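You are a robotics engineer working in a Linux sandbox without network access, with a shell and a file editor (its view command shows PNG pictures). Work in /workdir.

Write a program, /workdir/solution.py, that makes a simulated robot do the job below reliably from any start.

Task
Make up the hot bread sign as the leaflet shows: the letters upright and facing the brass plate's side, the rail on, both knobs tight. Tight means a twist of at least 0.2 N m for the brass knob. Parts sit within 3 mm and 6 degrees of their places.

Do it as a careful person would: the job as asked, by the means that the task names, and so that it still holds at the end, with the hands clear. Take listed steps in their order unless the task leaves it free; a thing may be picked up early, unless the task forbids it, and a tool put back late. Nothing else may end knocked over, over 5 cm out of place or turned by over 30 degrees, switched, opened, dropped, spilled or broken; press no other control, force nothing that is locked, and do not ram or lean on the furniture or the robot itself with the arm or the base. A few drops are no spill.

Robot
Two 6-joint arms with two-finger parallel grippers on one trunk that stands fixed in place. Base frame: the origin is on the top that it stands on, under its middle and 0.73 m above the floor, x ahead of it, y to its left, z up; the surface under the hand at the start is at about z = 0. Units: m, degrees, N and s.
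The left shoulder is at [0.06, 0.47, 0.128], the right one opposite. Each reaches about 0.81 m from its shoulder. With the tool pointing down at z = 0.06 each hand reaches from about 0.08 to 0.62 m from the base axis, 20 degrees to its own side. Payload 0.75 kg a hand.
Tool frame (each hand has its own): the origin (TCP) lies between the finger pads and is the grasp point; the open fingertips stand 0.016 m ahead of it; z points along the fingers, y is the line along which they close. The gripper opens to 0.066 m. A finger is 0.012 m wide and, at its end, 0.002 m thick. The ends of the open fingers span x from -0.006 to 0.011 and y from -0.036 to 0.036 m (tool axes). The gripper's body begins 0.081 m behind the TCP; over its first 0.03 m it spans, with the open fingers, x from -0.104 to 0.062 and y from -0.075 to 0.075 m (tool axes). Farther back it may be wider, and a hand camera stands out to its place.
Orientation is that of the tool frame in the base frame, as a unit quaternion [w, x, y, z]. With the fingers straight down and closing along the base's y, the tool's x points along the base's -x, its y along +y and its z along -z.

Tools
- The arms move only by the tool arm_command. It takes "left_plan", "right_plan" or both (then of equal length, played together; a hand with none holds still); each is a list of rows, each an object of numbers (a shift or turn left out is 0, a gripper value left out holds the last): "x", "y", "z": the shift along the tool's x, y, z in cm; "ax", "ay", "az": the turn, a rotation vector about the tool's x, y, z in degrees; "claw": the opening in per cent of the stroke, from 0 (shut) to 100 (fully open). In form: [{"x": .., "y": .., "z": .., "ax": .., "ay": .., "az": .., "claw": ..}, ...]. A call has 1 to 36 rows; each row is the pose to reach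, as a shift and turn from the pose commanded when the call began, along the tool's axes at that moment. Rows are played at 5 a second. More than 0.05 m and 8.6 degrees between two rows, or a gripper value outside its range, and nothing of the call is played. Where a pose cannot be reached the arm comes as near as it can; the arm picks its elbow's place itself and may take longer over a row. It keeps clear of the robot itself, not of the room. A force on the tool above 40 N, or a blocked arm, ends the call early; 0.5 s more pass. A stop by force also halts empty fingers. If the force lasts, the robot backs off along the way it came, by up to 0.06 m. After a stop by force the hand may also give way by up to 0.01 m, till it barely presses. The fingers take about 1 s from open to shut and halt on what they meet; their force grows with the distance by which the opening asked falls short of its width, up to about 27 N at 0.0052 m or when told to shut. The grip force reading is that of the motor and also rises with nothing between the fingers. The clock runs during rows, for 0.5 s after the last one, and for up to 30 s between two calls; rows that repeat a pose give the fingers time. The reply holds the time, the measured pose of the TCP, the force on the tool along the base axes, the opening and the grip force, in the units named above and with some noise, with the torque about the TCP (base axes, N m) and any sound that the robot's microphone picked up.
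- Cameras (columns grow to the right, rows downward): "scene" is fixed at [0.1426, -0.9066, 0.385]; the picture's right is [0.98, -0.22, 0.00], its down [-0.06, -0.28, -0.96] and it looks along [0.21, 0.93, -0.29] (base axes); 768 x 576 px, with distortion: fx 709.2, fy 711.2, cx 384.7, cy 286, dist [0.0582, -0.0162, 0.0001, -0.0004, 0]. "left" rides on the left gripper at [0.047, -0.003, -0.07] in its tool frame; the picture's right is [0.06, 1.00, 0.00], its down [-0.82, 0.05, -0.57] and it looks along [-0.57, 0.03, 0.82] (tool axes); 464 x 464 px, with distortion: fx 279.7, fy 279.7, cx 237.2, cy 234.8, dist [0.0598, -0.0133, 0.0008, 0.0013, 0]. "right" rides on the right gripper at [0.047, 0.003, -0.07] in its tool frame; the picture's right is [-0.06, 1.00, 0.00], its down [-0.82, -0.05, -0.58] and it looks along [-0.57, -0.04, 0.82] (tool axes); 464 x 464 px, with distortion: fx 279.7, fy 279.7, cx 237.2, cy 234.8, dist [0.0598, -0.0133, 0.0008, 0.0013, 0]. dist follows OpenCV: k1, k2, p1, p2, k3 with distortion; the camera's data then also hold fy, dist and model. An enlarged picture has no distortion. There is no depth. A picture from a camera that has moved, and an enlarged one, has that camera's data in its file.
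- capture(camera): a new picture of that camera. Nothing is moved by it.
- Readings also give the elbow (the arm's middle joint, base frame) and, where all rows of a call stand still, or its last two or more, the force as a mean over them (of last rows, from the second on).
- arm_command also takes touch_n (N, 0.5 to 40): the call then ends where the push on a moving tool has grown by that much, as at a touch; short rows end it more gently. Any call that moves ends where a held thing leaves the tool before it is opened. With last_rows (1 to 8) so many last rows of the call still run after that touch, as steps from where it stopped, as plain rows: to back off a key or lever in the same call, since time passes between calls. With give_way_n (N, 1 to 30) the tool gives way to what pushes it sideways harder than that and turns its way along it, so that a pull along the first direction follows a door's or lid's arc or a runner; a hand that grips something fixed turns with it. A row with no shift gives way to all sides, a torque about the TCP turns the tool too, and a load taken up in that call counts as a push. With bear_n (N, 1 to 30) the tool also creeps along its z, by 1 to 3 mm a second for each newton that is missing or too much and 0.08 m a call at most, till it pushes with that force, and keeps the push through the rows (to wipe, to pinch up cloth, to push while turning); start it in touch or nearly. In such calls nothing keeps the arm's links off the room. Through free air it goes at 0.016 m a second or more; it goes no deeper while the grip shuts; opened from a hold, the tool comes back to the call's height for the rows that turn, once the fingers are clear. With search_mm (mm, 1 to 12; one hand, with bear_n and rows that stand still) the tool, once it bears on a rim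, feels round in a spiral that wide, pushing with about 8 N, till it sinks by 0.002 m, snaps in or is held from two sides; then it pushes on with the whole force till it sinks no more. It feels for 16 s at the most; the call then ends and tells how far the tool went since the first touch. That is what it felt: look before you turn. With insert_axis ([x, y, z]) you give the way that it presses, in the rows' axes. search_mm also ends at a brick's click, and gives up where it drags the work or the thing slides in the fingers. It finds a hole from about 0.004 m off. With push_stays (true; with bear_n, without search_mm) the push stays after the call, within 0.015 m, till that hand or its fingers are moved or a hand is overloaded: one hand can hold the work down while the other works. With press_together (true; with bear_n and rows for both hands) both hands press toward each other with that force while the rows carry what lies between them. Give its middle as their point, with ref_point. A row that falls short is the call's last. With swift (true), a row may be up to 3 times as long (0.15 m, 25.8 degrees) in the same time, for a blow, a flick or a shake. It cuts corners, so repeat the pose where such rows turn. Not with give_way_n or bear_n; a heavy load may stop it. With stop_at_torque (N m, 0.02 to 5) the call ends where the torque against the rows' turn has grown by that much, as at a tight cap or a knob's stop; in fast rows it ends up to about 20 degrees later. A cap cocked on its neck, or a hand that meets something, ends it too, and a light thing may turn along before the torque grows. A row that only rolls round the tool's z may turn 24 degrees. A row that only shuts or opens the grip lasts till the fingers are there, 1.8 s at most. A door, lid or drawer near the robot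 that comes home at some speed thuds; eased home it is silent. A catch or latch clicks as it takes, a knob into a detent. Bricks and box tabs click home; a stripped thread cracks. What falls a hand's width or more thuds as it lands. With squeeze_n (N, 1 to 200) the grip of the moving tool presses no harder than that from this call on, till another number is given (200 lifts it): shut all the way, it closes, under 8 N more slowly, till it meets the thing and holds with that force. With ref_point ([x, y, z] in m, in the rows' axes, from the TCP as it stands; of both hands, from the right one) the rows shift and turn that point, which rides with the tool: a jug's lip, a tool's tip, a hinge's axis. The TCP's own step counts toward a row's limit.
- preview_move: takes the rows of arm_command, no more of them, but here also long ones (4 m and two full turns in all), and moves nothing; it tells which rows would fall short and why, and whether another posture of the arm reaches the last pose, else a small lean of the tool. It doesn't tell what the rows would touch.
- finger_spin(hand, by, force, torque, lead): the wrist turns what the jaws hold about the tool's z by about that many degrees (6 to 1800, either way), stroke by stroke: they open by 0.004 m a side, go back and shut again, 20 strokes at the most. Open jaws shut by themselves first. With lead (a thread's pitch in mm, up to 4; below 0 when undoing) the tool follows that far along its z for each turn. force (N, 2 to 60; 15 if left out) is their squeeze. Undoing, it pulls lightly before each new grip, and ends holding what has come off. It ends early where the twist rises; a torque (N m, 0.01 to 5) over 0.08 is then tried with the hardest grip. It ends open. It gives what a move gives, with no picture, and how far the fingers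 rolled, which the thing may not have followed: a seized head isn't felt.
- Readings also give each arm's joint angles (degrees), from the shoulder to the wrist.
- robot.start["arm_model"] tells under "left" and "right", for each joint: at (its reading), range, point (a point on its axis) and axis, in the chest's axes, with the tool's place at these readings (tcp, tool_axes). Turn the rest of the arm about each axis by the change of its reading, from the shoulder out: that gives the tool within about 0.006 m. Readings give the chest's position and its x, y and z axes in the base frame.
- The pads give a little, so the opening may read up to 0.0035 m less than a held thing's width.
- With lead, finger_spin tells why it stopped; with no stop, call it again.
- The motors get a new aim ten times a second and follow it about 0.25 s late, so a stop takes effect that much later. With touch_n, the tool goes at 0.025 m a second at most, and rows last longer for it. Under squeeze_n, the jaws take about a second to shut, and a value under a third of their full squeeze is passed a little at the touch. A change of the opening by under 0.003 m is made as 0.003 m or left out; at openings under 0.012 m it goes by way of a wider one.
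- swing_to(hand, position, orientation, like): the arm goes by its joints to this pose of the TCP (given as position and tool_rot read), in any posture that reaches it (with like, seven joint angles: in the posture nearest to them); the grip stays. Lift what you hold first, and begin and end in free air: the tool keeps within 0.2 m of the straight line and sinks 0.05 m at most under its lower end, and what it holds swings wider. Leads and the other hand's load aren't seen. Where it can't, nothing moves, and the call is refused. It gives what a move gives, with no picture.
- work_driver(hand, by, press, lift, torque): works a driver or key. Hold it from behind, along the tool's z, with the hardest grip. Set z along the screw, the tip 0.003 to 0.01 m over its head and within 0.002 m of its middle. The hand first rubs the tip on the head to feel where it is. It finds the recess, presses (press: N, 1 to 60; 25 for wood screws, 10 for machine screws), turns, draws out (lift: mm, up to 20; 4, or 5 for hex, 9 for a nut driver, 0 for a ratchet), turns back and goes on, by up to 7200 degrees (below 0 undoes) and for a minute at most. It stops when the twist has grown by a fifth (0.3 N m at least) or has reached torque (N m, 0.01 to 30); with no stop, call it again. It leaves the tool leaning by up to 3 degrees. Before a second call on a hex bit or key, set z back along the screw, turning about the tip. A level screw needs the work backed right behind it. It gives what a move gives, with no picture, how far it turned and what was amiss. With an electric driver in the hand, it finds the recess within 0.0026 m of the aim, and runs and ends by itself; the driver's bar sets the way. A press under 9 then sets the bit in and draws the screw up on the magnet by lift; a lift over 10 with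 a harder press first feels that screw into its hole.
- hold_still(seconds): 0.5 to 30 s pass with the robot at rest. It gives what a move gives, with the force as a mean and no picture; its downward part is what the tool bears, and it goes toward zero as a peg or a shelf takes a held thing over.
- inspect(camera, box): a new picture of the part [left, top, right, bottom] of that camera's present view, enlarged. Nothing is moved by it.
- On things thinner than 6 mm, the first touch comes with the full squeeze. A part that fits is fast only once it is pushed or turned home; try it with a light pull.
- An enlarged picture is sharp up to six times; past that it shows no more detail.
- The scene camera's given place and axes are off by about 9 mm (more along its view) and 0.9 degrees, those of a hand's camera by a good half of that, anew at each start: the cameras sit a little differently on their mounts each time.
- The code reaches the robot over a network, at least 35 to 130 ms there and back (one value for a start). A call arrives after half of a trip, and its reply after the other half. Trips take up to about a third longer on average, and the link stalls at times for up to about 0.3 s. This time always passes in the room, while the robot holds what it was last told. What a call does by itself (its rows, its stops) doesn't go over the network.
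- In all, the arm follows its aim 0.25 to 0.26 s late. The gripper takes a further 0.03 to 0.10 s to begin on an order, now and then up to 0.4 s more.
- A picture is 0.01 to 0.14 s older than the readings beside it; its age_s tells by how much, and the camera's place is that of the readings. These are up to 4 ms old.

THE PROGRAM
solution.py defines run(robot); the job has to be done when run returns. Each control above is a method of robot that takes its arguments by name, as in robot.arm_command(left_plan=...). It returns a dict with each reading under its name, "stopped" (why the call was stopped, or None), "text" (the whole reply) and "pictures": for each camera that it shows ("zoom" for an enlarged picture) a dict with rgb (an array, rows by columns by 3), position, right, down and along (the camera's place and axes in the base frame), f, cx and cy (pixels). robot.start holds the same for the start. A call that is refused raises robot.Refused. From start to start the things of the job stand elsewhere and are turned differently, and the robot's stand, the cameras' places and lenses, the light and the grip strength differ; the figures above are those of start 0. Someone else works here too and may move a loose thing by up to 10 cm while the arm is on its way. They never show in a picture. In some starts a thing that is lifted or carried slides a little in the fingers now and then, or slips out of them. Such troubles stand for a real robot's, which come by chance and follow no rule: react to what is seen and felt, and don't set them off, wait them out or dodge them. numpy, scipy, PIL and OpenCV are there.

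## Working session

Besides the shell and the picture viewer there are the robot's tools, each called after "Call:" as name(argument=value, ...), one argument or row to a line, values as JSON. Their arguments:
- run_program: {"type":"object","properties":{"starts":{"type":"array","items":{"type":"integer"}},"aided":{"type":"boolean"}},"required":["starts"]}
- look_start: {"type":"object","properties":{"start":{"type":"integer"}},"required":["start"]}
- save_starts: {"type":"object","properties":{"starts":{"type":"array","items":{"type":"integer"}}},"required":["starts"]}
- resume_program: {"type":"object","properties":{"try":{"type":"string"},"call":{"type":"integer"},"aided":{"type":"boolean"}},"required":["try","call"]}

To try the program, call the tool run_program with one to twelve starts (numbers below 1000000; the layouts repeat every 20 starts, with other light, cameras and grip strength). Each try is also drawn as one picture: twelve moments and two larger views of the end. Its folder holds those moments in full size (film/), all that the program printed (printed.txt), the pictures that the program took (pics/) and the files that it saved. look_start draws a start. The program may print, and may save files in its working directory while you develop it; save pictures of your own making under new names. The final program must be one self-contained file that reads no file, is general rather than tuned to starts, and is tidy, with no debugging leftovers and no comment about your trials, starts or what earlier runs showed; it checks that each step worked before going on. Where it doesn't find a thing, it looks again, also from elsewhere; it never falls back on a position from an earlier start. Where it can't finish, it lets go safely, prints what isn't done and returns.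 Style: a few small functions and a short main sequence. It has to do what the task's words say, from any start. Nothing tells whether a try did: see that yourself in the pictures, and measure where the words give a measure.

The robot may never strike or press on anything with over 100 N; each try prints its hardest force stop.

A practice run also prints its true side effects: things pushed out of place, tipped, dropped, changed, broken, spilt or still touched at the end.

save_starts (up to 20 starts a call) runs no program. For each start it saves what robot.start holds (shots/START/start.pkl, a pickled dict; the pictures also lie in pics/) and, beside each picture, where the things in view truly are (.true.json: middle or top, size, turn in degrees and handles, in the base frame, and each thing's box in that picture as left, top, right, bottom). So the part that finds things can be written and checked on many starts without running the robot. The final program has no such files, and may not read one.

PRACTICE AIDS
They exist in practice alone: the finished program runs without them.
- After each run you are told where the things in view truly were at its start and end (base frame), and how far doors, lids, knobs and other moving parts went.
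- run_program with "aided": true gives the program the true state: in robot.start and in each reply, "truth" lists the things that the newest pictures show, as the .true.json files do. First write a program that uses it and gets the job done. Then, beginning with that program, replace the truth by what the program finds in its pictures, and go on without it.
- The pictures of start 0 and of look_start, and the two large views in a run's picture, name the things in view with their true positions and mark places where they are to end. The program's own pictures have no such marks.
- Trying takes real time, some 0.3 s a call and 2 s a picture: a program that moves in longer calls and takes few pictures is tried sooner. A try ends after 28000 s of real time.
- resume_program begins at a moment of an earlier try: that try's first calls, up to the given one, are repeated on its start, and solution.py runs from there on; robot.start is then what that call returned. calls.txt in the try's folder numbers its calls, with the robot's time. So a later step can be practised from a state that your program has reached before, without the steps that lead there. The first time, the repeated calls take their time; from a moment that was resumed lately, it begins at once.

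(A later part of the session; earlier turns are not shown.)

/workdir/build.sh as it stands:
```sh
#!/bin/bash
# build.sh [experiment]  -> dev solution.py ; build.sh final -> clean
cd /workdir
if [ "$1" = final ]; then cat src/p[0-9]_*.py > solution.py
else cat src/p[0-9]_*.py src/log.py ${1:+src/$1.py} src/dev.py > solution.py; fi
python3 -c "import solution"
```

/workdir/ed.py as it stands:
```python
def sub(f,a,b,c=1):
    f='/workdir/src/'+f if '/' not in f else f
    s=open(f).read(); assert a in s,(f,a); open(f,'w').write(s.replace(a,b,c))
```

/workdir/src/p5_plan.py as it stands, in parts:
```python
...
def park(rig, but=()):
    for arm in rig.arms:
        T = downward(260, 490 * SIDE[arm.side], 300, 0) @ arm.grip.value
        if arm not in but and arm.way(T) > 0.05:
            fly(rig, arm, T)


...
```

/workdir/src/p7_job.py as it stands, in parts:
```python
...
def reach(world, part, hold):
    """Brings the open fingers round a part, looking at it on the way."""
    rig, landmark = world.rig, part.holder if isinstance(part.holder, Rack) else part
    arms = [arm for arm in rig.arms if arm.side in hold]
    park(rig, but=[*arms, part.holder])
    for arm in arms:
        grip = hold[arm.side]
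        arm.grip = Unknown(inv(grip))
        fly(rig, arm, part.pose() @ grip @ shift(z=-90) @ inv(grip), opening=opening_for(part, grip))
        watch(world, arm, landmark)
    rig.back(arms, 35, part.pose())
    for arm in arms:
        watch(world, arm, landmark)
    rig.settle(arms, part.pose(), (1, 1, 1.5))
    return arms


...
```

```bash
cd /workdir && cat src/p1_math.py src/p2_shapes.py
```

```text
"""Makes up the hot bread sign: nine letter tiles, the rail, two knobs.

The hand cameras fit the known outlines of the parts. One Kalman filter turns these fits into the
places of the parts and the errors of both arms, and every grip and every seat is steered by it.
"""
from collections import Counter, namedtuple
from functools import lru_cache
from itertools import permutations, product

import cv2
import numpy as np
from scipy.spatial import ConvexHull
from scipy.spatial.transform import Rotation

rad, deg, norm, inv = np.radians, np.degrees, np.linalg.norm, np.linalg.inv
MM = 0.001


class Trouble(Exception):
    """A step did not go as planned."""


# ---------------------------------------------------------------- poses

def pose(p=(0, 0, 0), r=(0, 0, 0)):
    T, r = np.eye(4), np.asarray(r, float)
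    T[:3, :3] = r if r.ndim == 2 else cv2.Rodrigues(r)[0]
    T[:3, 3] = p
    return T


def shift(x=0.0, y=0.0, z=0.0):
    """A shift in mm."""
    return pose(np.array([x, y, z]) * MM)


def turn(x=0.0, y=0.0, z=0.0):
    """A turn in degrees."""
    return pose(r=rad([x, y, z]))


def apply(T, points):
    return np.asarray(points) @ T[:3, :3].T + T[:3, 3]


def rotvec(T):
    return Rotation.from_matrix(T[:3, :3]).as_rotvec()


def twist(x):
    """The pose reached by the small screw motion x (shift, then rotation vector)."""
    return pose(pose(r=x[3:] / 2)[:3, :3] @ x[:3], x[3:])


def untwist(T):
    r = rotvec(T)
    return np.r_[pose(r=-r / 2)[:3, :3] @ T[:3, 3], r]


def between(A, B, part):
    D = inv(A) @ B
    return A @ pose(D[:3, 3] * part, rotvec(D) * part)


def downward(x, y, z, yaw, tilt=0):
    """Tool pose with the fingers down and the camera looking toward yaw; tilt swings the fingers that way."""
    return shift(x, y, z) @ turn(z=yaw) @ turn(y=180 - tilt)


def heading(T):
    return deg(np.arctan2(T[1, 0], T[0, 0]))


def rolled(T, like):
    """The pose T, turned about its level x axis until the same side is up as in the other pose."""
    return T @ turn(x=deg(np.arctan2(like[2, 1], like[2, 2]) - np.arctan2(T[2, 1], T[2, 2])))


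def spread(mm, degrees):
    """Covariance of a pose from its standard deviations."""
    return np.diag(np.r_[np.broadcast_to(mm, 3) * MM, rad(np.broadcast_to(degrees, 3))] ** 2)


def carried(T, cov):
    """Rewrites the covariance of a pose from the frame T into the frame that T is given in."""
    R = T[:3, :3]
    A = np.block([[R, np.cross(T[:3, 3], R.T).T], [np.zeros((3, 3)), R]])
    return A @ cov @ A.T


# ---------------------------------------------------------------- kinematics

SIDE = {"left": 1, "right": -1}
ELBOW, FOREARM, HAND = np.array([0.05955, 0, 0.3]), 0.3, 0.1997
UPPER, CRANK, STRETCH = norm(ELBOW), np.arctan2(ELBOW[0], ELBOW[2]), 0.602


def shoulder(side):
    return np.array([0.06, 0.47 * SIDE[side], 0.128])


def forward(side, q):
    return (pose(shoulder(side), (0, 0, q[0])) @ pose(r=(0, q[1], 0)) @ pose(ELBOW, (0, q[2], 0))
            @ pose((FOREARM, 0, 0), (q[3], 0, 0)) @ pose(r=(0, q[4] + np.pi / 2, 0))
            @ pose((0, 0, HAND), (0, 0, q[5])))


def wrist(side, T):
    return T[:3, 3] - HAND * T[:3, 2] - shoulder(side)


def inverse(side, T, most=UPPER + FOREARM - 1e-6):
    """Joint angles for a tool pose; the wrist comes no farther from the shoulder than the most given."""
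    w = wrist(side, T)
    d = np.clip(norm(w), 0.05, most)
    waist = np.arctan2(w[1], w[0])
    lean = np.arctan2(norm(w[:2]), w[2]) - np.arccos((UPPER**2 + d**2 - FOREARM**2) / (2 * UPPER * d)) - CRANK
    bend = np.arccos((d**2 - UPPER**2 - FOREARM**2) / (2 * UPPER * FOREARM)) + CRANK - np.pi / 2
    R = pose(r=(0, -lean - bend, 0)) @ pose(r=(0, 0, -waist)) @ T
    return np.array([waist, lean, bend, np.arctan2(R[1, 2], -R[2, 2]), np.arccos(np.clip(R[0, 2], -1, 1)),
                     np.arctan2(R[0, 1], -R[0, 0])])


def gravity(q):
    """Rough torque (N m) of the arm's own weight on each joint."""
    hand = 0.5 * (np.cos(q[1] + q[2]) * np.cos(q[4]) - np.sin(q[1] + q[2]) * np.sin(q[4]) * np.cos(q[3]))
    fore = 2.96 * np.cos(q[1] + q[2]) + hand
    return np.array([0, 5.6 * np.sin(q[1] + CRANK) + fore, fore, -0.5 * np.sin(q[3]) * np.sin(q[4]), hand, 0])


# ---------------------------------------------------------------- estimation

class Unknown:
    """Six uncertain numbers: a pose, or one value for each joint."""

    def __init__(self, value):
        self.value = value

    def move(self, x):
        self.value = self.value @ twist(x) if self.value.ndim == 2 else self.value + x


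class Belief:
    """Kalman filter over a changing set of unknowns."""

    def __init__(self):
        self.items, self.cov = [], np.zeros((0, 0))

    def rows(self, item):
        k = 6 * self.items.index(item)
        return slice(k, k + 6)

    def loosen(self, item, cov):
        if item not in self.items:
            self.items.append(item)
            self.cov = np.pad(self.cov, (0, 6))
        self.cov[self.rows(item), self.rows(item)] += cov

    def fix(self, item):
        if item in self.items:
            self.cov = np.delete(np.delete(self.cov, self.rows(item), 0), self.rows(item), 1)
            self.items.remove(item)

    def checkpoint(self):
        """Gives a function that brings the belief back to what it is now."""
        items, values, cov = list(self.items), [item.value for item in self.items], self.cov.copy()

        def undo():
            self.items, self.cov = list(items), cov.copy()
            for item, value in zip(items, values):
                item.value = value

        return undo

    def fade(self, item, keep, cov):
        """Forgets a part of what is known about a small pose error."""
        item.value = twist(keep * untwist(item.value))
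        self.cov[self.rows(item)] *= keep
        self.cov[:, self.rows(item)] *= keep
        self.loosen(item, (1 - keep**2) * cov)

    def slope(self, model):
        back, columns = inv(model()), []
        for item, x in product(self.items, np.eye(6) * 1e-5):
            kept = item.value
            item.move(x)
            D = model() @ back
            columns.append(np.r_[D[:3, 3], D[2, 1], D[0, 2], D[1, 0]] / 1e-5)
            item.value = kept
        return np.array(columns).T

    def correct(self, model, J, fitted, information):
        """Takes over a pose that was fitted with this belief as its prior."""
        S = J @ self.cov @ J.T + 1e-12 * np.eye(6)
        gain = self.cov @ J.T @ inv(S)
        for _ in range(3):
            x = gain @ untwist(fitted @ inv(model()))
            for item in self.items:
                item.move(x[self.rows(item)])
        self.cov -= gain @ (S - inv(inv(S) + information)) @ gain.T
        self.cov = (self.cov + self.cov.T) / 2


# ---------------------------------------------------------------- shapes (sizes in mm)

# Two ways in which the colour may change outward across an edge, each as weights of red, green and blue.
WOOD, HOLE = (-0.2, 0.6, 0.6, -2.0, 1.5, 0.7), (-1.8, 1.3, 0.9, 1.0, -0.3, -1.0)
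IVORY, BRASS = (-0.3, 0.5, 0.8, 0.3, -0.5, -0.8), (-0.2, -0.9, 1.1) * 2
DARK, PAPER = (0.5, 0.3, 0.2) * 2, (-0.5, -0.5, -0.3) * 2
POINT, TANGENT, OUTWARD, FACE_A, FACE_B = (slice(k, k + 3) for k in range(0, 15, 3))
TONE = slice(15, 21)


def edge(a, b, outward, faces, tone, step):
    """Samples along an edge. It shows where just one of its two faces looks toward the camera."""
    a, b = np.array(a, float), np.array(b, float)
    count = max(1, round(norm(b - a) / step))
    points = a + np.outer((np.arange(count) + 0.7) / (count + 0.4), b - a)
    return np.c_[points * MM, np.tile([*(b - a) / norm(b - a), *outward, *faces[0], *faces[1], *tone], (count, 1))]


def mark(corners, normal, tone, step=3):
    """A closed outline on a face."""
    corners, out = np.array(corners, float), []
    for a, b in zip(corners, np.roll(corners, 1, 0)):
        outward = np.cross(b - a, normal) / norm(b - a)
        outward *= np.sign(outward @ (a - corners.mean(0)))
        out.append(edge(a, b, outward, (normal, (0, 0, 0)), tone, step))
    return np.vstack(out)


def box(x, y, z):
    return list(product(x, y, z))


def oblong(x, y, z, half_x, half_y):
    return [(x + i * half_x, y + j * half_y, z) for i, j in ((-1, -1), (1, -1), (1, 1), (-1, 1))]


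def rings(x, *profile, count=24):
    return [(x + r * np.cos(a), r * np.sin(a), z) for r, z in profile for a in np.arange(count) * 2 * np.pi / count]


class Shape:
    """Convex solids, each given as (corners, tone), and marks on them."""

    def __init__(self, solids, marks=(), step=5):
        self.solids, edges = [], list(marks)
        for corners, tone in solids:
            hull = ConvexHull(corners)
            normals = hull.equations[:, :3]
            self.solids.append(np.unique(hull.equations.round(5), axis=0) * (1, 1, 1, MM))
            for i, k in product(range(len(normals)), range(3)):
                j = hull.neighbors[i, k]
                if i < j and normals[i] @ normals[j] < 0.999:
                    ends = hull.points[np.delete(hull.simplices[i], k)]
                    edges.append(edge(*ends, normals[i] + normals[j], normals[[i, j]], tone, step))
        self.edges = np.vstack(edges)
        points = self.edges[:, POINT]
        self.points = points[np.unique((points / 0.008).round(), axis=0, return_index=True)[1]]
        self.middle, self.size = (points.min(0) + points.max(0)) / 2, np.ptp(points, axis=0)

    def gaps(self, points):
        """About how far each point is from the shape, up to 0.05 m."""
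        out = np.full(points.shape[:-1], 0.05)
        near = (np.abs(points - self.middle) < self.size / 2 + 0.05).all(-1)
        for planes in self.solids if near.any() else ():
            out[near] = np.minimum(out[near], (points[near] @ planes[:, :3].T + planes[:, 3]).max(1))
        return out

    def lying(self, *turns):
        """For each turn, the pose in which the shape lies on the table with its middle over the origin."""
        return [pose((*-apply(T, self.middle)[:2], -apply(T, self.edges[:, POINT])[:, 2].min())) @ T for T in turns]

    def hides(self, points, eye):
        hidden = np.zeros(len(points), bool)
        for planes in self.solids:
            start, end = (p @ planes[:, :3].T + planes[:, 3] + 0.2 * MM for p in (points, eye))
            crossing = start / (start - end + 1e-12)
            hidden |= np.where(end < start, crossing, 0).max(1) < np.where(end < start, 1, crossing).min(1)
        return hidden


# Each part has x along its length, its front toward -y and its underside at z = 0.
WORD = "PÃOQUENTE"
SLOT_X = [36 * (k - 4) + (11 if k > 2 else -11) for k in range(9)]
RACK_SEATS = [(x, y, z) for y, z in ((-30, 6), (30, 26)) for x in (-46, 0, 46)]
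POST_X, BASE_TOP, SLOT_FLOOR, POST_SHOULDER, RAIL_TOP, POST_TIP, REST_TOP = 192, 28, 16, 69.5, 85.5, 96.5, 18

# The letters as lines of x, z pairs.
STROKES = {"A": [(-8, -11, 0, 13, 8, -11), (-5, -4, 5, -4)], "F": [(8, 11, -8, 11, -8, -11), (-8, 0, 5, 0)],
           "N": [(-8, -11, -8, 11, 8, -11, 8, 11)], "P": [(-8, -11, -8, 11, 4, 11, 8, 5, 4, -1, -8, -1)],
           "O": [(0, 11, 6, 8, 9, 0, 6, -8, 0, -11, -6, -8, -9, 0, -6, 8, 0, 11)],
           "T": [(-8, 11, 8, 11), (0, 11, 0, -11)], "U": [(-8, 11, -8, -5, -4, -11, 4, -11, 8, -5, 8, 11)]}
STROKES |= {letter: STROKES[like] + [line] for letter, like, line in (
    ("Ã", "A", (-6, 16, -2, 18, 2, 16, 6, 18)), ("E", "F", (-8, -11, 8, -11)), ("Q", "O", (2, -4, 10, -13)),
    ("R", "P", (1, -1, 8, -12)))}

BASE = Shape([(box((-212, 212), (-38, 38), (1.4, BASE_TOP)), WOOD)]
             + [(rings(s * POST_X, (7, BASE_TOP), (7, POST_SHOULDER)), BRASS) for s in (-1, 1)]
             + [(rings(s * POST_X, (2.95, POST_SHOULDER), (2.95, 95.3), (1.9, POST_TIP), count=12), BRASS)
                for s in (-1, 1)],
             [mark(oblong(x, 0, BASE_TOP, 16.3, 4.3), (0, 0, 1), DARK) for x in SLOT_X])
RACK = Shape([(box((-74, 74), (-60, 0), (0, 16)), WOOD), (box((-74, 74), (0, 60), (0, 36)), WOOD)])
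RACK.edges = RACK.edges[np.abs(RACK.edges[:, 1]) > MM]
TILE = Shape([(box((-16, 16), (-2.8, 2.8), (1.2, 56.8)) + box((-14.8, 14.8), (-4, 4), (1.2, 56.8))
               + box((-14.8, 14.8), (-2.8, 2.8), (0, 58)), IVORY)], step=2.2)
RAIL = Shape([(box((-208, 208), (-13, 13), (0, 16)), WOOD)],
             [mark(rings(s * POST_X, (3.6, 8 + 8 * up), count=16), (0, 0, up), HOLE)
              for s, up in product((-1, 1), repeat=2)], step=4)
REST = Shape([(box((-130, 130), (-35, 35), (0, 6)), WOOD)]
             + [(box((110 * s, 124 * s), (-35, 35), (5, REST_TOP)), WOOD) for s in (-1, 1)])
KNOB = Shape([(rings(0, (8, 0), (8, 9)), BRASS),
              (rings(0, (12.6, 8), (12.6, 19.7), (8, 23.8), (4.5, 25.3), (1, 25.8)), BRASS)], step=1.7)
SHEET = turn(x=60.5)
LEAFLET = Shape([([*apply(SHEET, oblong(0, 151, 0, 210, 151)), (-200, 150, 0), (200, 150, 0)], PAPER)],
                [mark(apply(SHEET, oblong(101 * k - 151.5, y, 0, 48.5, 64)), SHEET[:3, 2], PAPER, step=12)
                 for k, y in product(range(4), (74, 206))], step=12)
FIXTURES = Shape([(rings(0, (50, 0), (50, 45), (34, 105), count=12), DARK),
                  (rings(0, (22, 90), count=8) + rings(-130, (22, 500), count=8), DARK)]
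                 + [(np.add(rings(60, (r, 0), (r, z), count=12), (0, y, 0)), DARK)
                    for y in (-470, 470) for r, z in ((104, 14), (60, 170))], step=15)
PALM_PARTS = [box((-30, 30), (-75, 75), (-112, -75)), box((-35, 35), (-38, 38), (-230, -75)),
              box((-108, 0), (-24, 24), (-142, -93)), box((0, 63), (-12, 12), (-92, -66))]
PALM = np.vstack(PALM_PARTS) * MM


def finger_edges(width):
    out = []
    for s in (-1, 1):
        near, far, root, tip, back = ((x, s * (width / MM / 2 + y), z) for x, y, z in (
            (8.68, -0.16, 16), (-1.24, -0.16, 16), (-20.08, 5.11, -35), (8.9, 1.21, 16), (15.91, 17.34, -20)))
        for a, b, outward, step in ((near, far, (0, -s, 0), 1.2), (far, root, (0, -s, 0), 2.5), (tip, back, (1, 0, 0), 2)):
            out.append(edge(a, b, outward, np.zeros((2, 3)), DARK, step))
    return np.vstack(out)


def finger_corners(width, s):
    corners = np.array([(9, 0, 16), (-1.5, 0, 16), (9, 1.5, 16), (16.5, 18, -21), (16, 3.5, -21), (21, 22, -30),
                        (21, 4.5, -30), (-22, 5.5, -40), (-22, 25, -40), (21, 25, -50), (21, 6, -50),
                        (-32, 8, -70), (-32, 30, -70), (15, 8, -70), (15, 30, -70)]) * MM
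    return (corners + (0, width / 2, 0)) * (1, s, 1)


@lru_cache(maxsize=None)
def hand_shape(width):
    fingers = [finger_corners(width, s) / MM for s in (-1, 1)]
    return Shape([(corners, DARK) for corners in fingers + PALM_PARTS], step=8)


# ---------------------------------------------------------------- pictures

# The share of the edge samples in view that lie on an edge, their count, the correction and how sure it is.
Fit = namedtuple("Fit", "share count x information")
NO_FIT = Fit(0.0, 0, np.zeros(6), np.zeros((6, 6)))


def evidence(fit):
    return (fit.share - 0.3) * fit.count


class View:
    """One picture of a hand camera."""

    def __init__(self, picture):
        self.rgb = picture["rgb"].astype(np.float32)
        self.focal = np.array([picture["f"], picture.get("fy", picture["f"])])
        self.centre = np.array([picture["cx"], picture["cy"]])
        self.dist = picture.get("dist", np.zeros(5))
        axes = np.array([picture["right"], picture["down"], picture["along"]]).T
        self.reading = pose(picture["position"], Rotation.from_matrix(axes).as_matrix())
        self.clear = np.ones(self.rgb.shape[:2], np.uint8)

    def project(self, T, points):
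        P = apply(T, points)
        x, y = (P[:, :2] / np.maximum(P[:, 2:], 1e-4)).T
        r = np.minimum(x * x + y * y, 2.0)
        k1, k2, p1, p2, k3 = self.dist
        g = 1 + r * (k1 + r * (k2 + r * k3)) + 2 * (p1 * y.clip(-2, 2) + p2 * x.clip(-2, 2))
        return (np.c_[x * g + p2 * r, y * g + p1 * r] * self.focal + self.centre).clip(-9000, 9000)

    def blank(self, image, T, corners):
        """Zeroes the pixels that a convex body covers, with a margin."""
        ahead = corners[apply(T, corners)[:, 2] > 0.005]
        if len(ahead):
            outline = cv2.convexHull(self.project(T, ahead).astype(np.int32))
            cv2.fillConvexPoly(image, outline, 0)
            cv2.polylines(image, [outline], True, 0, 6)

    def shows(self, pixels):
        last = np.array(self.clear.shape[::-1]) - 1
        u, v = pixels.clip(0, last).round().astype(int).T
        return (pixels > 3).all(1) & (pixels < last - 3).all(1) & (self.clear[v, u] > 0)

    def colours(self, pixels):
        return cv2.remap(self.rgb, pixels.astype(np.float32), None, cv2.INTER_LINEAR, borderMode=cv2.BORDER_REPLICATE)

    def tints(self):
        """Hue and saturation of each pixel, with the marble top as white."""
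        logs = np.log(cv2.GaussianBlur(self.rgb, (0, 0), 1) + 6)
        near = logs[:len(logs) // 3].reshape(-1, 3)
        red, green, blue = np.moveaxis(logs - np.median(near[near[:, 1] >= np.median(near[:, 1])], 0), 2, 0)
        return deg(np.arctan2(green - blue, red - green)), np.hypot(green - blue, red - green) + 1e-6

    def match(self, T, edges, reach):
        """For each edge sample: the best edge pixel across it, the direction across, and how clear it is."""
        pixels = self.project(T, edges[:, POINT])
        along, out = (self.project(T, edges[:, POINT] + 1e-4 * edges[:, k]) - pixels for k in (TANGENT, OUTWARD))
        along /= norm(along, axis=1, keepdims=True) + 1e-12
        across = along[:, ::-1] * (-1, 1)
        across[(across * out).sum(1) < 0] *= -1
        steps = np.arange(-reach - 2, reach + 2.1, 0.5)
        line = pixels[:, None] + steps[:, None] * across[:, None]
        rgb = sum(self.colours(line + k * along[:, None]) for k in (-1, 0, 1)) / 3
        v = rgb @ edges[:, TONE].reshape(-1, 2, 3).transpose(0, 2, 1)
        rise = (v[:, 3:-1] + v[:, 4:] - v[:, 1:-3] - v[:, :-4]).max(2) / 3
        before, at, after = rise[:, :-2], rise[:, 1:-1], rise[:, 2:]
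        strength = np.minimum(at / (rgb[:, 3:-3].mean(2) + 12), 0.25) * ((at >= before) & (at > after))
        best = np.arange(len(edges)), (strength * np.exp(-0.5 * (steps[3:-3] / reach) ** 2)).argmax(1)
        fine = 0.25 * (after - before)[best] / np.maximum((2 * at - before - after)[best], 1e-6)
        offset = steps[3:-3][best[1]] + fine.clip(-0.5, 0.5)
        return pixels + offset[:, None] * across, across, ((strength[best] - 0.02) / 0.06).clip(0, 1)

    def fit(self, edges, prior, cov, x, reaches):
        """Pulls the pose twist(x) @ prior onto the picture."""
        stiffness = inv(cov)
        for reach in reaches:
            seen = edges[self.shows(self.project(twist(x) @ prior, edges[:, POINT]))]
            if len(seen) < 10:
                return NO_FIT
            hits, across, clarity = self.match(twist(x) @ prior, seen, reach)

            def gaps(y):
                return ((self.project(twist(y) @ prior, seen[:, POINT]) - hits) * across).sum(1)

            r, step = gaps(x), np.zeros(6)
            J = np.array([(gaps(x + d) - r) / 1e-5 for d in np.eye(6) * 1e-5]).T
            for softness in (1, 0.5, 0.3, 0.25):
                weight = 0.5 * clarity / (1 + ((r + J @ step) / max(softness * reach, 1.0)) ** 2) ** 2
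                information = (J.T * weight) @ J
                step = -np.linalg.solve(information + stiffness, J.T @ (weight * r) + stiffness @ x)
            x = x + step
        share = (clarity * (np.abs(r + J @ step) < 1.2)).mean() - 0.002 * x @ stiffness @ x
        return Fit(share, len(seen), x, information)

    def search(self, outline, prior, cov, scatter):
        """Fits an outline, a function of the pose, from as many guesses as their scatter calls for."""
        edges = outline(prior)
        pixels = self.project(prior, edges[:, POINT])
        seen = self.shows(pixels)
        if seen.sum() < 10:
            return NO_FIT
        guesses = np.random.default_rng(0).normal(size=(40, 6)) @ np.linalg.cholesky(scatter).T
        guesses[0] = 0
        blur = np.mean([norm(self.project(twist(x) @ prior, edges[seen, POINT]) - pixels[seen], axis=1)
                        for x in guesses[1:9]])
        thinned = edges[::1 + seen.sum() // 200]
        best = max((self.fit(thinned, prior, cov, x, (10, 6, 3) if blur > 3 else (5, 3))
                    for x in guesses[:1 + int(blur**2 / 4)]), key=evidence)
        for reach in (32, 20, 12) if blur > 6 else ():
            best = max(best, self.fit(thinned, prior, cov, best.x, (reach, reach, 10, 6, 3)), key=evidence)
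        return self.fit(outline(twist(best.x) @ prior), prior, cov, best.x, (4, 3, 2))
```

```bash
cd /workdir && cat src/dev.py src/log.py summ.py; cat events.py; cat tr.py; ls; ls tries 2>/dev/null | tail
```

```text
# DEV ----------------------------------------------------------------
import os, sys
np.set_printoptions(precision=2, suppress=True, linewidth=200)
DEV = dict(robot=None, k=0, out='.', f=None, fits=[], reply=None)
def say(*a):
    if DEV['f'] is None: DEV['f'] = open(DEV['out'] + '/dev.txt', 'w')
    print(DEV['robot'].n, ' '.join(' '.join(map(str, a)).split()).replace('[ ', '['), file=DEV['f'], flush=True)
def fmt(T): return f"{(T[:3, 3] * 1000).round(1)} {Rotation.from_matrix(T[:3, :3]).as_euler('xyz', True).round(1)}"
def force(arm): return DEV['reply'][arm.side + '_force']
def overlay(view, T, E, k=2):
    if not hasattr(view, 'img'):
        view.img = cv2.resize((255 * (view.rgb[:, :, ::-1] / 255).clip(0, 1) ** 0.7).astype(np.uint8), None, fx=k, fy=k, interpolation=cv2.INTER_CUBIC)
        cs = cv2.findContours(cv2.resize(view.clear, None, fx=k, fy=k), cv2.RETR_LIST, cv2.CHAIN_APPROX_SIMPLE)[0]
        cv2.drawContours(view.img, cs, -1, (255, 128, 0), 1)
    px = view.project(T, E[:, :3]); ok = view.shows(px)
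    if ok.sum() > 1:
        h, n, w = view.match(T, E[ok], 2); good = (w > .3) & (norm(h - px[ok], axis=1) < 1.2)
        for (u, v), g in zip((px[ok] + 0.5) * k - 0.5, good): cv2.circle(view.img, (int(round(u)), int(round(v))), 1, (0, 255, 0) if g else (0, 0, 255), -1)
    cv2.imwrite(f"{DEV['out']}/f{getattr(view, 'n', DEV['robot'].n):03d}.jpg", view.img, [1, 80])
_measure = World.measure
def measure(self, view, model, outline, scatter=None):
    t = _time.time(); prior = model(); fit, accept = _measure(self, view, model, outline, scatter)
    DEV['fits'].append(f"{fit.share:.2f}/{fit.count}")
    def acc():
        if DEV.get('quiet'): return accept()
        DEV['fits'].append('d' + fmt(inv(prior) @ twist(fit.x) @ prior)); accept(); overlay(view, model(), outline(model()))
    return fit, acc
World.measure = measure
_sees = World.sees
def sees(self, view, thing, *a, **k):
    DEV['fits'] = []; r = _sees(self, view, thing, *a, **k)
    if not r: T = inv(view.camera()) @ thing.pose(); overlay(view, T, self.outline(thing, T))
    say(view.arm.side[0], 'sees' if r else 'MISSES', thing.name, *DEV['fits'], '->', fmt(thing.place.value))
    return r
World.sees = sees
_call = Rig.call
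def call(self, control, **k):
    r = DEV['reply'] = _call(self, control, **k)
    extra = {a: b for a, b in r.items() if not a.startswith(('left_', 'right_', 'chest', 'left joints', 'right joints')) and a not in ('t', 'text', 'pictures', 'truth', 'arm_model') and b is not None}
    if extra: say('REPLY', extra)
    return r
Rig.call = call
def _trouble(self, *a): Exception.__init__(self, *a); say('TROUBLE', *a)
Trouble.__init__ = _trouble
def calib(arm): say('calib', arm.side, deg(arm.offset.value), deg(arm.flex.value), fmt(arm.mount.value), 'play', fmt(arm.play.value))
_follow = Rig.follow
def follow(self, *a, **k):
    try: _follow(self, *a, **k)
    except Trouble as e:
        if not (hasattr(type(DEV['robot']), 'replay') and str(e).endswith('None')): raise
Rig.follow = follow
_squared = squared_up
def squared_up(view, face, size):
    im = _squared(view, face, size); DEV['k'] += 1
    cv2.imwrite(f"{DEV['out']}/p{DEV['robot'].n:03d}_{DEV['k']:02d}_{size[0]}.png", im[..., ::-1].astype(np.uint8)); return im
_recognise = recognise
def recognise(world, thing, place, views):
    DEV['fits'] = []; DEV['quiet'] = True; r = _recognise(world, thing, place, views); DEV['quiet'] = False
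    if r and len(views) > 1:
        for v in views: T = inv(v.camera()) @ thing.pose(); overlay(v, T, world.outline(thing, T))
    say('recognise', thing.name, len(views), r, *DEV['fits'][:len(views) * len(thing.rests)][:16], fmt(thing.pose() if thing.known() else place)); return r
_look = World.look
def look(self, *a):
    v = _look(self, *a); v.n = DEV['robot'].n; return v
World.look = look
_route = route
def route(world, part, seats):
    t = _time.process_time(); r = _route(world, part, seats)
    if r: say('ROUTE', part.name, getattr(part, 'letter', ''), 'from', fmt(part.pose()), 'stops', r[2], 'to', fmt(r[1]), {k: fmt(g) for k, g in r[0].items()}, round(_time.process_time() - t, 1))
    return r
_meeting = meeting
def meeting(world, part):
    t = _time.process_time(); r = _meeting(world, part)
    if r: say('MEET', part.name, fmt(part.pose()), {k: (fmt(g), deg(inverse(k, r[2] @ g)).round()) for k, g in (r[0] | r[1]).items()}, fmt(r[2]), round(_time.process_time() - t, 1))
    return r
_slide = slide
def slide(world, part):
    r = _slide(world, part)
    if r: say('SLIDE', part.name, fmt(part.pose()), {k: fmt(g) for k, g in r[0].items()}, fmt(r[1]))
    return r
_stroke = stroke
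def stroke(rig, arm):
    DEV['tw'] = []; r = _stroke(rig, arm); say('twists', r, DEV.pop('tw'), arm.width); return r
_move = Rig.move
def move(self, arms, T, step=20, **k):
    _move(self, arms, T, step, **k)
    if 'push' in k: say('PUSH', [(arm.miss(T), force(arm)) for arm in arms])
Rig.move = move
_settle = Rig.settle
def settle(self, arms, T, within, **k):
    n = DEV['robot'].n; _settle(self, arms, T, within, **k); say('settle', DEV['robot'].n - n, [arm.miss(T) for arm in arms])
Rig.settle = settle
_roll = Rig.roll
def roll(self, arm, d):
    _roll(self, arm, d); DEV.setdefault('tw', []).append(round(arm.torque * 100))
Rig.roll = roll
_let_go = let_go
def let_go(world, arms, *a, **k):
    say('let go at', fmt(inv(world.base.pose()) @ arms[0].tip()) if world.base.known() else '', [(arm.width, force(arm)) for arm in arms], DEV.pop('tw', '')); _let_go(world, arms, *a, **k)
_read_rack = read_rack
def read_rack(world, rack):
    _read_rack(world, rack); say('LETTERS', [t.letter for t in world.tiles if t.holder is rack])
    if rack is world.racks[1]:
        for t in world.things[1:9]: say('FOUND', t.name, fmt(t.pose()) if t.known() else None)
_run = run
def run(robot):
    DEV['robot'] = robot if hasattr(type(robot), 'replay') else Logged(robot)
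    t = _time.time(); c = _time.process_time()
    try: _run(DEV['robot'])
    finally: say('END real', round(_time.time() - t), 'cpu', round(_time.process_time() - c))
import pickle, time as _time
class Logged:
    def __init__(s, robot):
        s.r = robot; s.start = robot.start; s.Refused = robot.Refused; s.n = 0
        s.f = open('log.pkl', 'wb'); s.put('start', {}, robot.start)
    def put(s, name, kw, r):
        q = dict(r); q['pictures'] = {c: {k: (v if k != 'rgb' else cv2.imencode('.png', v)[1]) for k, v in p.items()} for c, p in r.get('pictures', {}).items()}
        pickle.dump((s.n, name, kw, q), s.f); s.f.flush()
    def note(s, name, **kw):
        pickle.dump((s.n, name, kw, {}), s.f); s.f.flush()
    def __getattr__(s, name):
        def call(**kw):
            s.n += 1
            r = getattr(s.r, name)(**kw)
            s.put(name, kw, r)
            return r
        return call
import sys,re,glob
for d in sorted(glob.glob(f'runs/{sys.argv[1]}_*')):
    out=[]
    for l in open(d+'/dev.txt'):
        w=l.split()
        if w[1]=='ROUTE':
            t=re.search(r"\{'(\w)\w+': '\[.*?\] \[\S+ (\S+)",l); out.append(f" {w[3] if w[2]=='tile' else w[2]}{t[1]}{abs(float(t[2])):.0f}".rstrip('0')+('>' if 'stops 0' not in l else ''))
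        elif w[1]=='PUSH': out.append('.')
        elif w[1]=='TROUBLE': out.append(f'!({w[0]} {" ".join(w[2:9])})')
        elif len(w)>2 and w[2]=='MISSES': out.append('?')
        elif w[1]=='END': out.append(f' END {w[0]}')
    print(d.split('start')[1],''.join(out))
"""records the estimator's events of a run (exact replay) and plays them to the present solution.py"""
from replay import *
import inspect as I
def record(d):
    if os.path.exists(d+'/events.pkl'): return pickle.load(open(d+'/events.pkl','rb'))
    m=module(d+'/solution.py'); E=[]; m.overlay=lambda *a,**k:None; depth=[0]; R=Replay(d); m.print=lambda *a,**k:print(*a,**k) if k else None
    def wrap(o,name,rec,nest=True,before=None):
        f=getattr(o,name)
        def g(*a,**k):
            b=before(*a,**k) if before else None; depth[0]+=nest
            try: r=f(*a,**k)
            finally: depth[0]-=nest
            e=rec(r,b,*a,**k)
            if e: E.append(e)
            return r
        setattr(o,name,g)
    ix=lambda w,t:w.things.index(t) if t else None
    wrap(m.Rig,'call',lambda r,b,*a,**k:('read',R.i),False)
    wrap(m.World,'look',lambda r,b,w,arm,box=None:('look',arm.side,R.i,box,R.n),False)
    wrap(m.World,'sees',lambda r,b,w,v,t,*a,**k:('sees',v.n,ix(w,t),r))
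    wrap(m,'recognise',lambda r,b,w,t,p,vs:r and len(vs)>1 and ('lay',ix(w,t),t.pose(),[v.n for v in vs]))
    wrap(m,'orient',lambda r,b,w,t:('flip',ix(w,t),min(t.flips,key=lambda f:m.norm(b@f-t.pose()))),True,lambda w,t:t.pose())
    wrap(m,'shut',lambda r,b,w,arms,t,*a,**k:('shut',b,ix(w,t)),True,lambda w,arms,t,*x,**k:{a.side:a.grip.value for a in arms})
    wrap(m,'let_go',lambda r,b,w,arms,holder=None,place=None,**k:('let_go',[a.side for a in arms],ix(w,holder),place),True,lambda w,arms,holder=None,place=None,**k:E.append(('home',[a.side for a in arms],ix(w,holder),place,R.n)))
    wrap(m.World,'put',lambda r,b,w,t,h,p,cov=None:not depth[0] and R.i>3 and ('put',ix(w,t),ix(w,h),p,cov))
    wrap(m.World,'doubt',lambda r,b,w,t,c:not depth[0] and ('doubt',ix(w,t),c))
    out=f'/tmp/rp{os.getpid()}'; os.makedirs(out,exist_ok=True); m.DEV.update(out=out,f=None)
    try: m.run(R)
    except (Done,m.Trouble): pass
    pickle.dump(E,open(d+'/events.pkl','wb')); return E
def play(d,tweak=None,draw=False,last=10**9):
    E=record(d); m=module('/workdir/solution.py'); R=Replay(d); out='/tmp/ev'+d.split('start')[1]; shutil.rmtree(out,ignore_errors=True); os.makedirs(out); m.DEV.update(out=out,f=None,robot=R)
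    if not draw: m.overlay=lambda *a,**k:None
    if tweak: exec(tweak,vars(m))
    m.Rig.anchor=m.Rig.stay=lambda *a,**k:None; m.check_grip=lambda *a:None; w=m.World(R); A=dict(zip(m.SIDE,w.rig.arms)); V={}; T=lambda i:None if i is None else w.things[i]; S=[]; H=[]
    for e in E:
        k=e[0]
        if R.n>last: break
        if k=='read':
            r=R.L[e[1]][3]; R.n=R.L[e[1]][0]
            for a in w.rig.arms: a.read(r)
            m.DEV['reply']=r
        elif k=='look': R.i=e[2]-1; V[e[4]]=w.look(A[e[1]],e[3])
        elif k=='sees':
            v,t=V[e[1]],T(e[2])
            if not t.known(): continue
            P=m.inv(t.pose())@v.arm.pose(); r=w.sees(v,t); D=m.inv(P)@m.inv(t.pose())@v.arm.pose(); f=[x for x in m.DEV['fits'] if x[0]!='d']
            near=m.norm(v.arm.pose()[2,3])<.135
            S.append(dict(d=d,n=e[1],kind=t.name[-4:]+('H' if isinstance(t.holder,m.Arm) else 'S' if t.holder else '')+('+'+v.arm.load.name[0] if v.arm.load and v.arm.load is not t else '')+('R' if t is w.base and w.rail.holder is t else '')+('_' if near else ''),ok=r,share=float(f[0].split('/')[0]),best=max(float(x.split('/')[0]) for x in f),count=int(f[0].split('/')[1]),x=m.untwist(D)))
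        elif k=='lay': m.lay(w,T(e[1]),e[2],[V[n] for n in e[3]])
        elif k=='flip': w.put(T(e[1]),None,T(e[1]).pose()@e[2],m.spread((1,1,.2),(.05,.05,.3)))
        elif k=='shut':
            for s,g in e[1].items(): A[s].grip=m.Unknown(g)
            m.shut(w,[A[s] for s in e[1]],T(e[2]))
        elif k=='home':
            for s in e[1] if e[2] else (): H.append((d,e[4],A[s].load.name,A[s].miss(w.base.pose()@e[3])*np.r_[[np.sign(A[s].grip.value[0,0])]*2,1] if A[s].load.name=='tile' else A[s].grip.value[:3,:3]@A[s].miss(w.base.pose()@e[3]),s))
        elif k=='let_go': m.let_go(w,[A[s] for s in e[1]],T(e[2]),e[3])
        elif k=='put':
            if e[3] is not None: w.put(T(e[1]),T(e[2]),e[3],e[4])
        elif k=='doubt': w.doubt(T(e[1]),e[2])
    return S,H,[m.report(a) for a in w.rig.arms] if hasattr(m,'report') else []
def job(a): return play(*a)
def evaluate(dirs,tweak=None,draw=False):
    import multiprocessing as mp
    cv2.setNumThreads(1)
    with mp.Pool(2) as p: r=p.map(job,[(d,tweak,draw) for d in dirs],1)
    S=sum((x[0] for x in r),[]); H=sum((x[1] for x in r),[])
    for k in sorted({s['kind'] for s in S}):
        L=[s for s in S if s['kind']==k]; X=np.array([s['x'] for s in L]); sh=np.array([s['best'] for s in L]); lo=sorted(L,key=lambda s:s['best'])[:2]
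        print(f"{k:9s} n{len(L)} miss{sum(not s['ok'] for s in L)} wide{sum(s['best']>s['share']+.1 for s in L)} cnt{np.median([s['count'] for s in L]):.0f} sh",*np.percentile(sh,[0,10,50]).round(2),'mm',*np.percentile(np.linalg.norm(X[:,:3],axis=1)*1000,[50,90,100]).round(1),*[f"{s['d'].split('start')[1]}:{s['n']}" for s in lo])
    for k in('tile','rail','knob'):
        X=np.array([h[3] for h in H if h[2]==k])
        if len(X): print('home',k,len(X),X.mean(0),X.std(0),np.abs(X-X.mean(0)).max(0))
    return S,H,[x[2] for x in r]
if __name__=='__main__':
    r=evaluate(sorted(sum((glob.glob(g) for g in sys.argv[1].split(',')),[])),sys.argv[2] if len(sys.argv)>2 else None,len(sys.argv)>3); pickle.dump(r,open('/tmp/ev.pkl','wb'))
    for x in r[2]:
        if x: print(*x)
import sys
from util import *
d,name,a,b=sys.argv[1],sys.argv[2],int(sys.argv[3]),int(sys.argv[4])
for n,c,kw,r in load(d):
    if a<=n<=b and r:
        t=[(list((np.array(t['centre'])*1000).round(1).tolist()),t['yaw'],t['tilt']) for t in r.get('truth',[]) if name in t['name']]
        s=' '.join(f"{k[0]}{(np.array(r[k+'_position'])*1000).round(1).tolist()} F{r[k+'_force']} w{r[k+'_width']*1000:.1f}" for k in('left','right') if k+'_plan' in kw)
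        print(n,c[:3],kw.get('camera',''),s,t or '')
build.sh
crop.py
data.py
ed.py
events.py
found.pkl
geo.py
mock.py
mont.py
old
pecks.py
pics
plan.py
replay.py
runs
shots
solution.py
src
start0
summ.py
t_col.py
t_eval.py
t_find.py
t_fingers.py
t_leaf.py
tr.py
util.py
```

```bash
cd /workdir && python3 - <<'E'
from ed import sub
sub('src/p7_job.py',"park(rig, but=[*arms, part.holder])","park(rig, but=[arms[0], part.holder])")
sub('summ.py',"""        elif w[1]=='PUSH'""","""        elif w[1] in('MEET','SLIDE'): out.append(' '+w[1])
        elif w[1]=='twists': out.append('T' if w[2]=='True' else 't')
        elif w[1]=='PUSH'""")
E
./build.sh
```

```text
Traceback (most recent call last):
  File "<stdin>", line 3, in <module>
  File "/workdir/ed.py", line 3, in sub
    s=open(f).read(); assert a in s,(f,a); open(f,'w').write(s.replace(a,b,c))
      ~~~~^^^
FileNotFoundError: [Errno 2] No such file or directory: '/workdir/src/summ.py'
```

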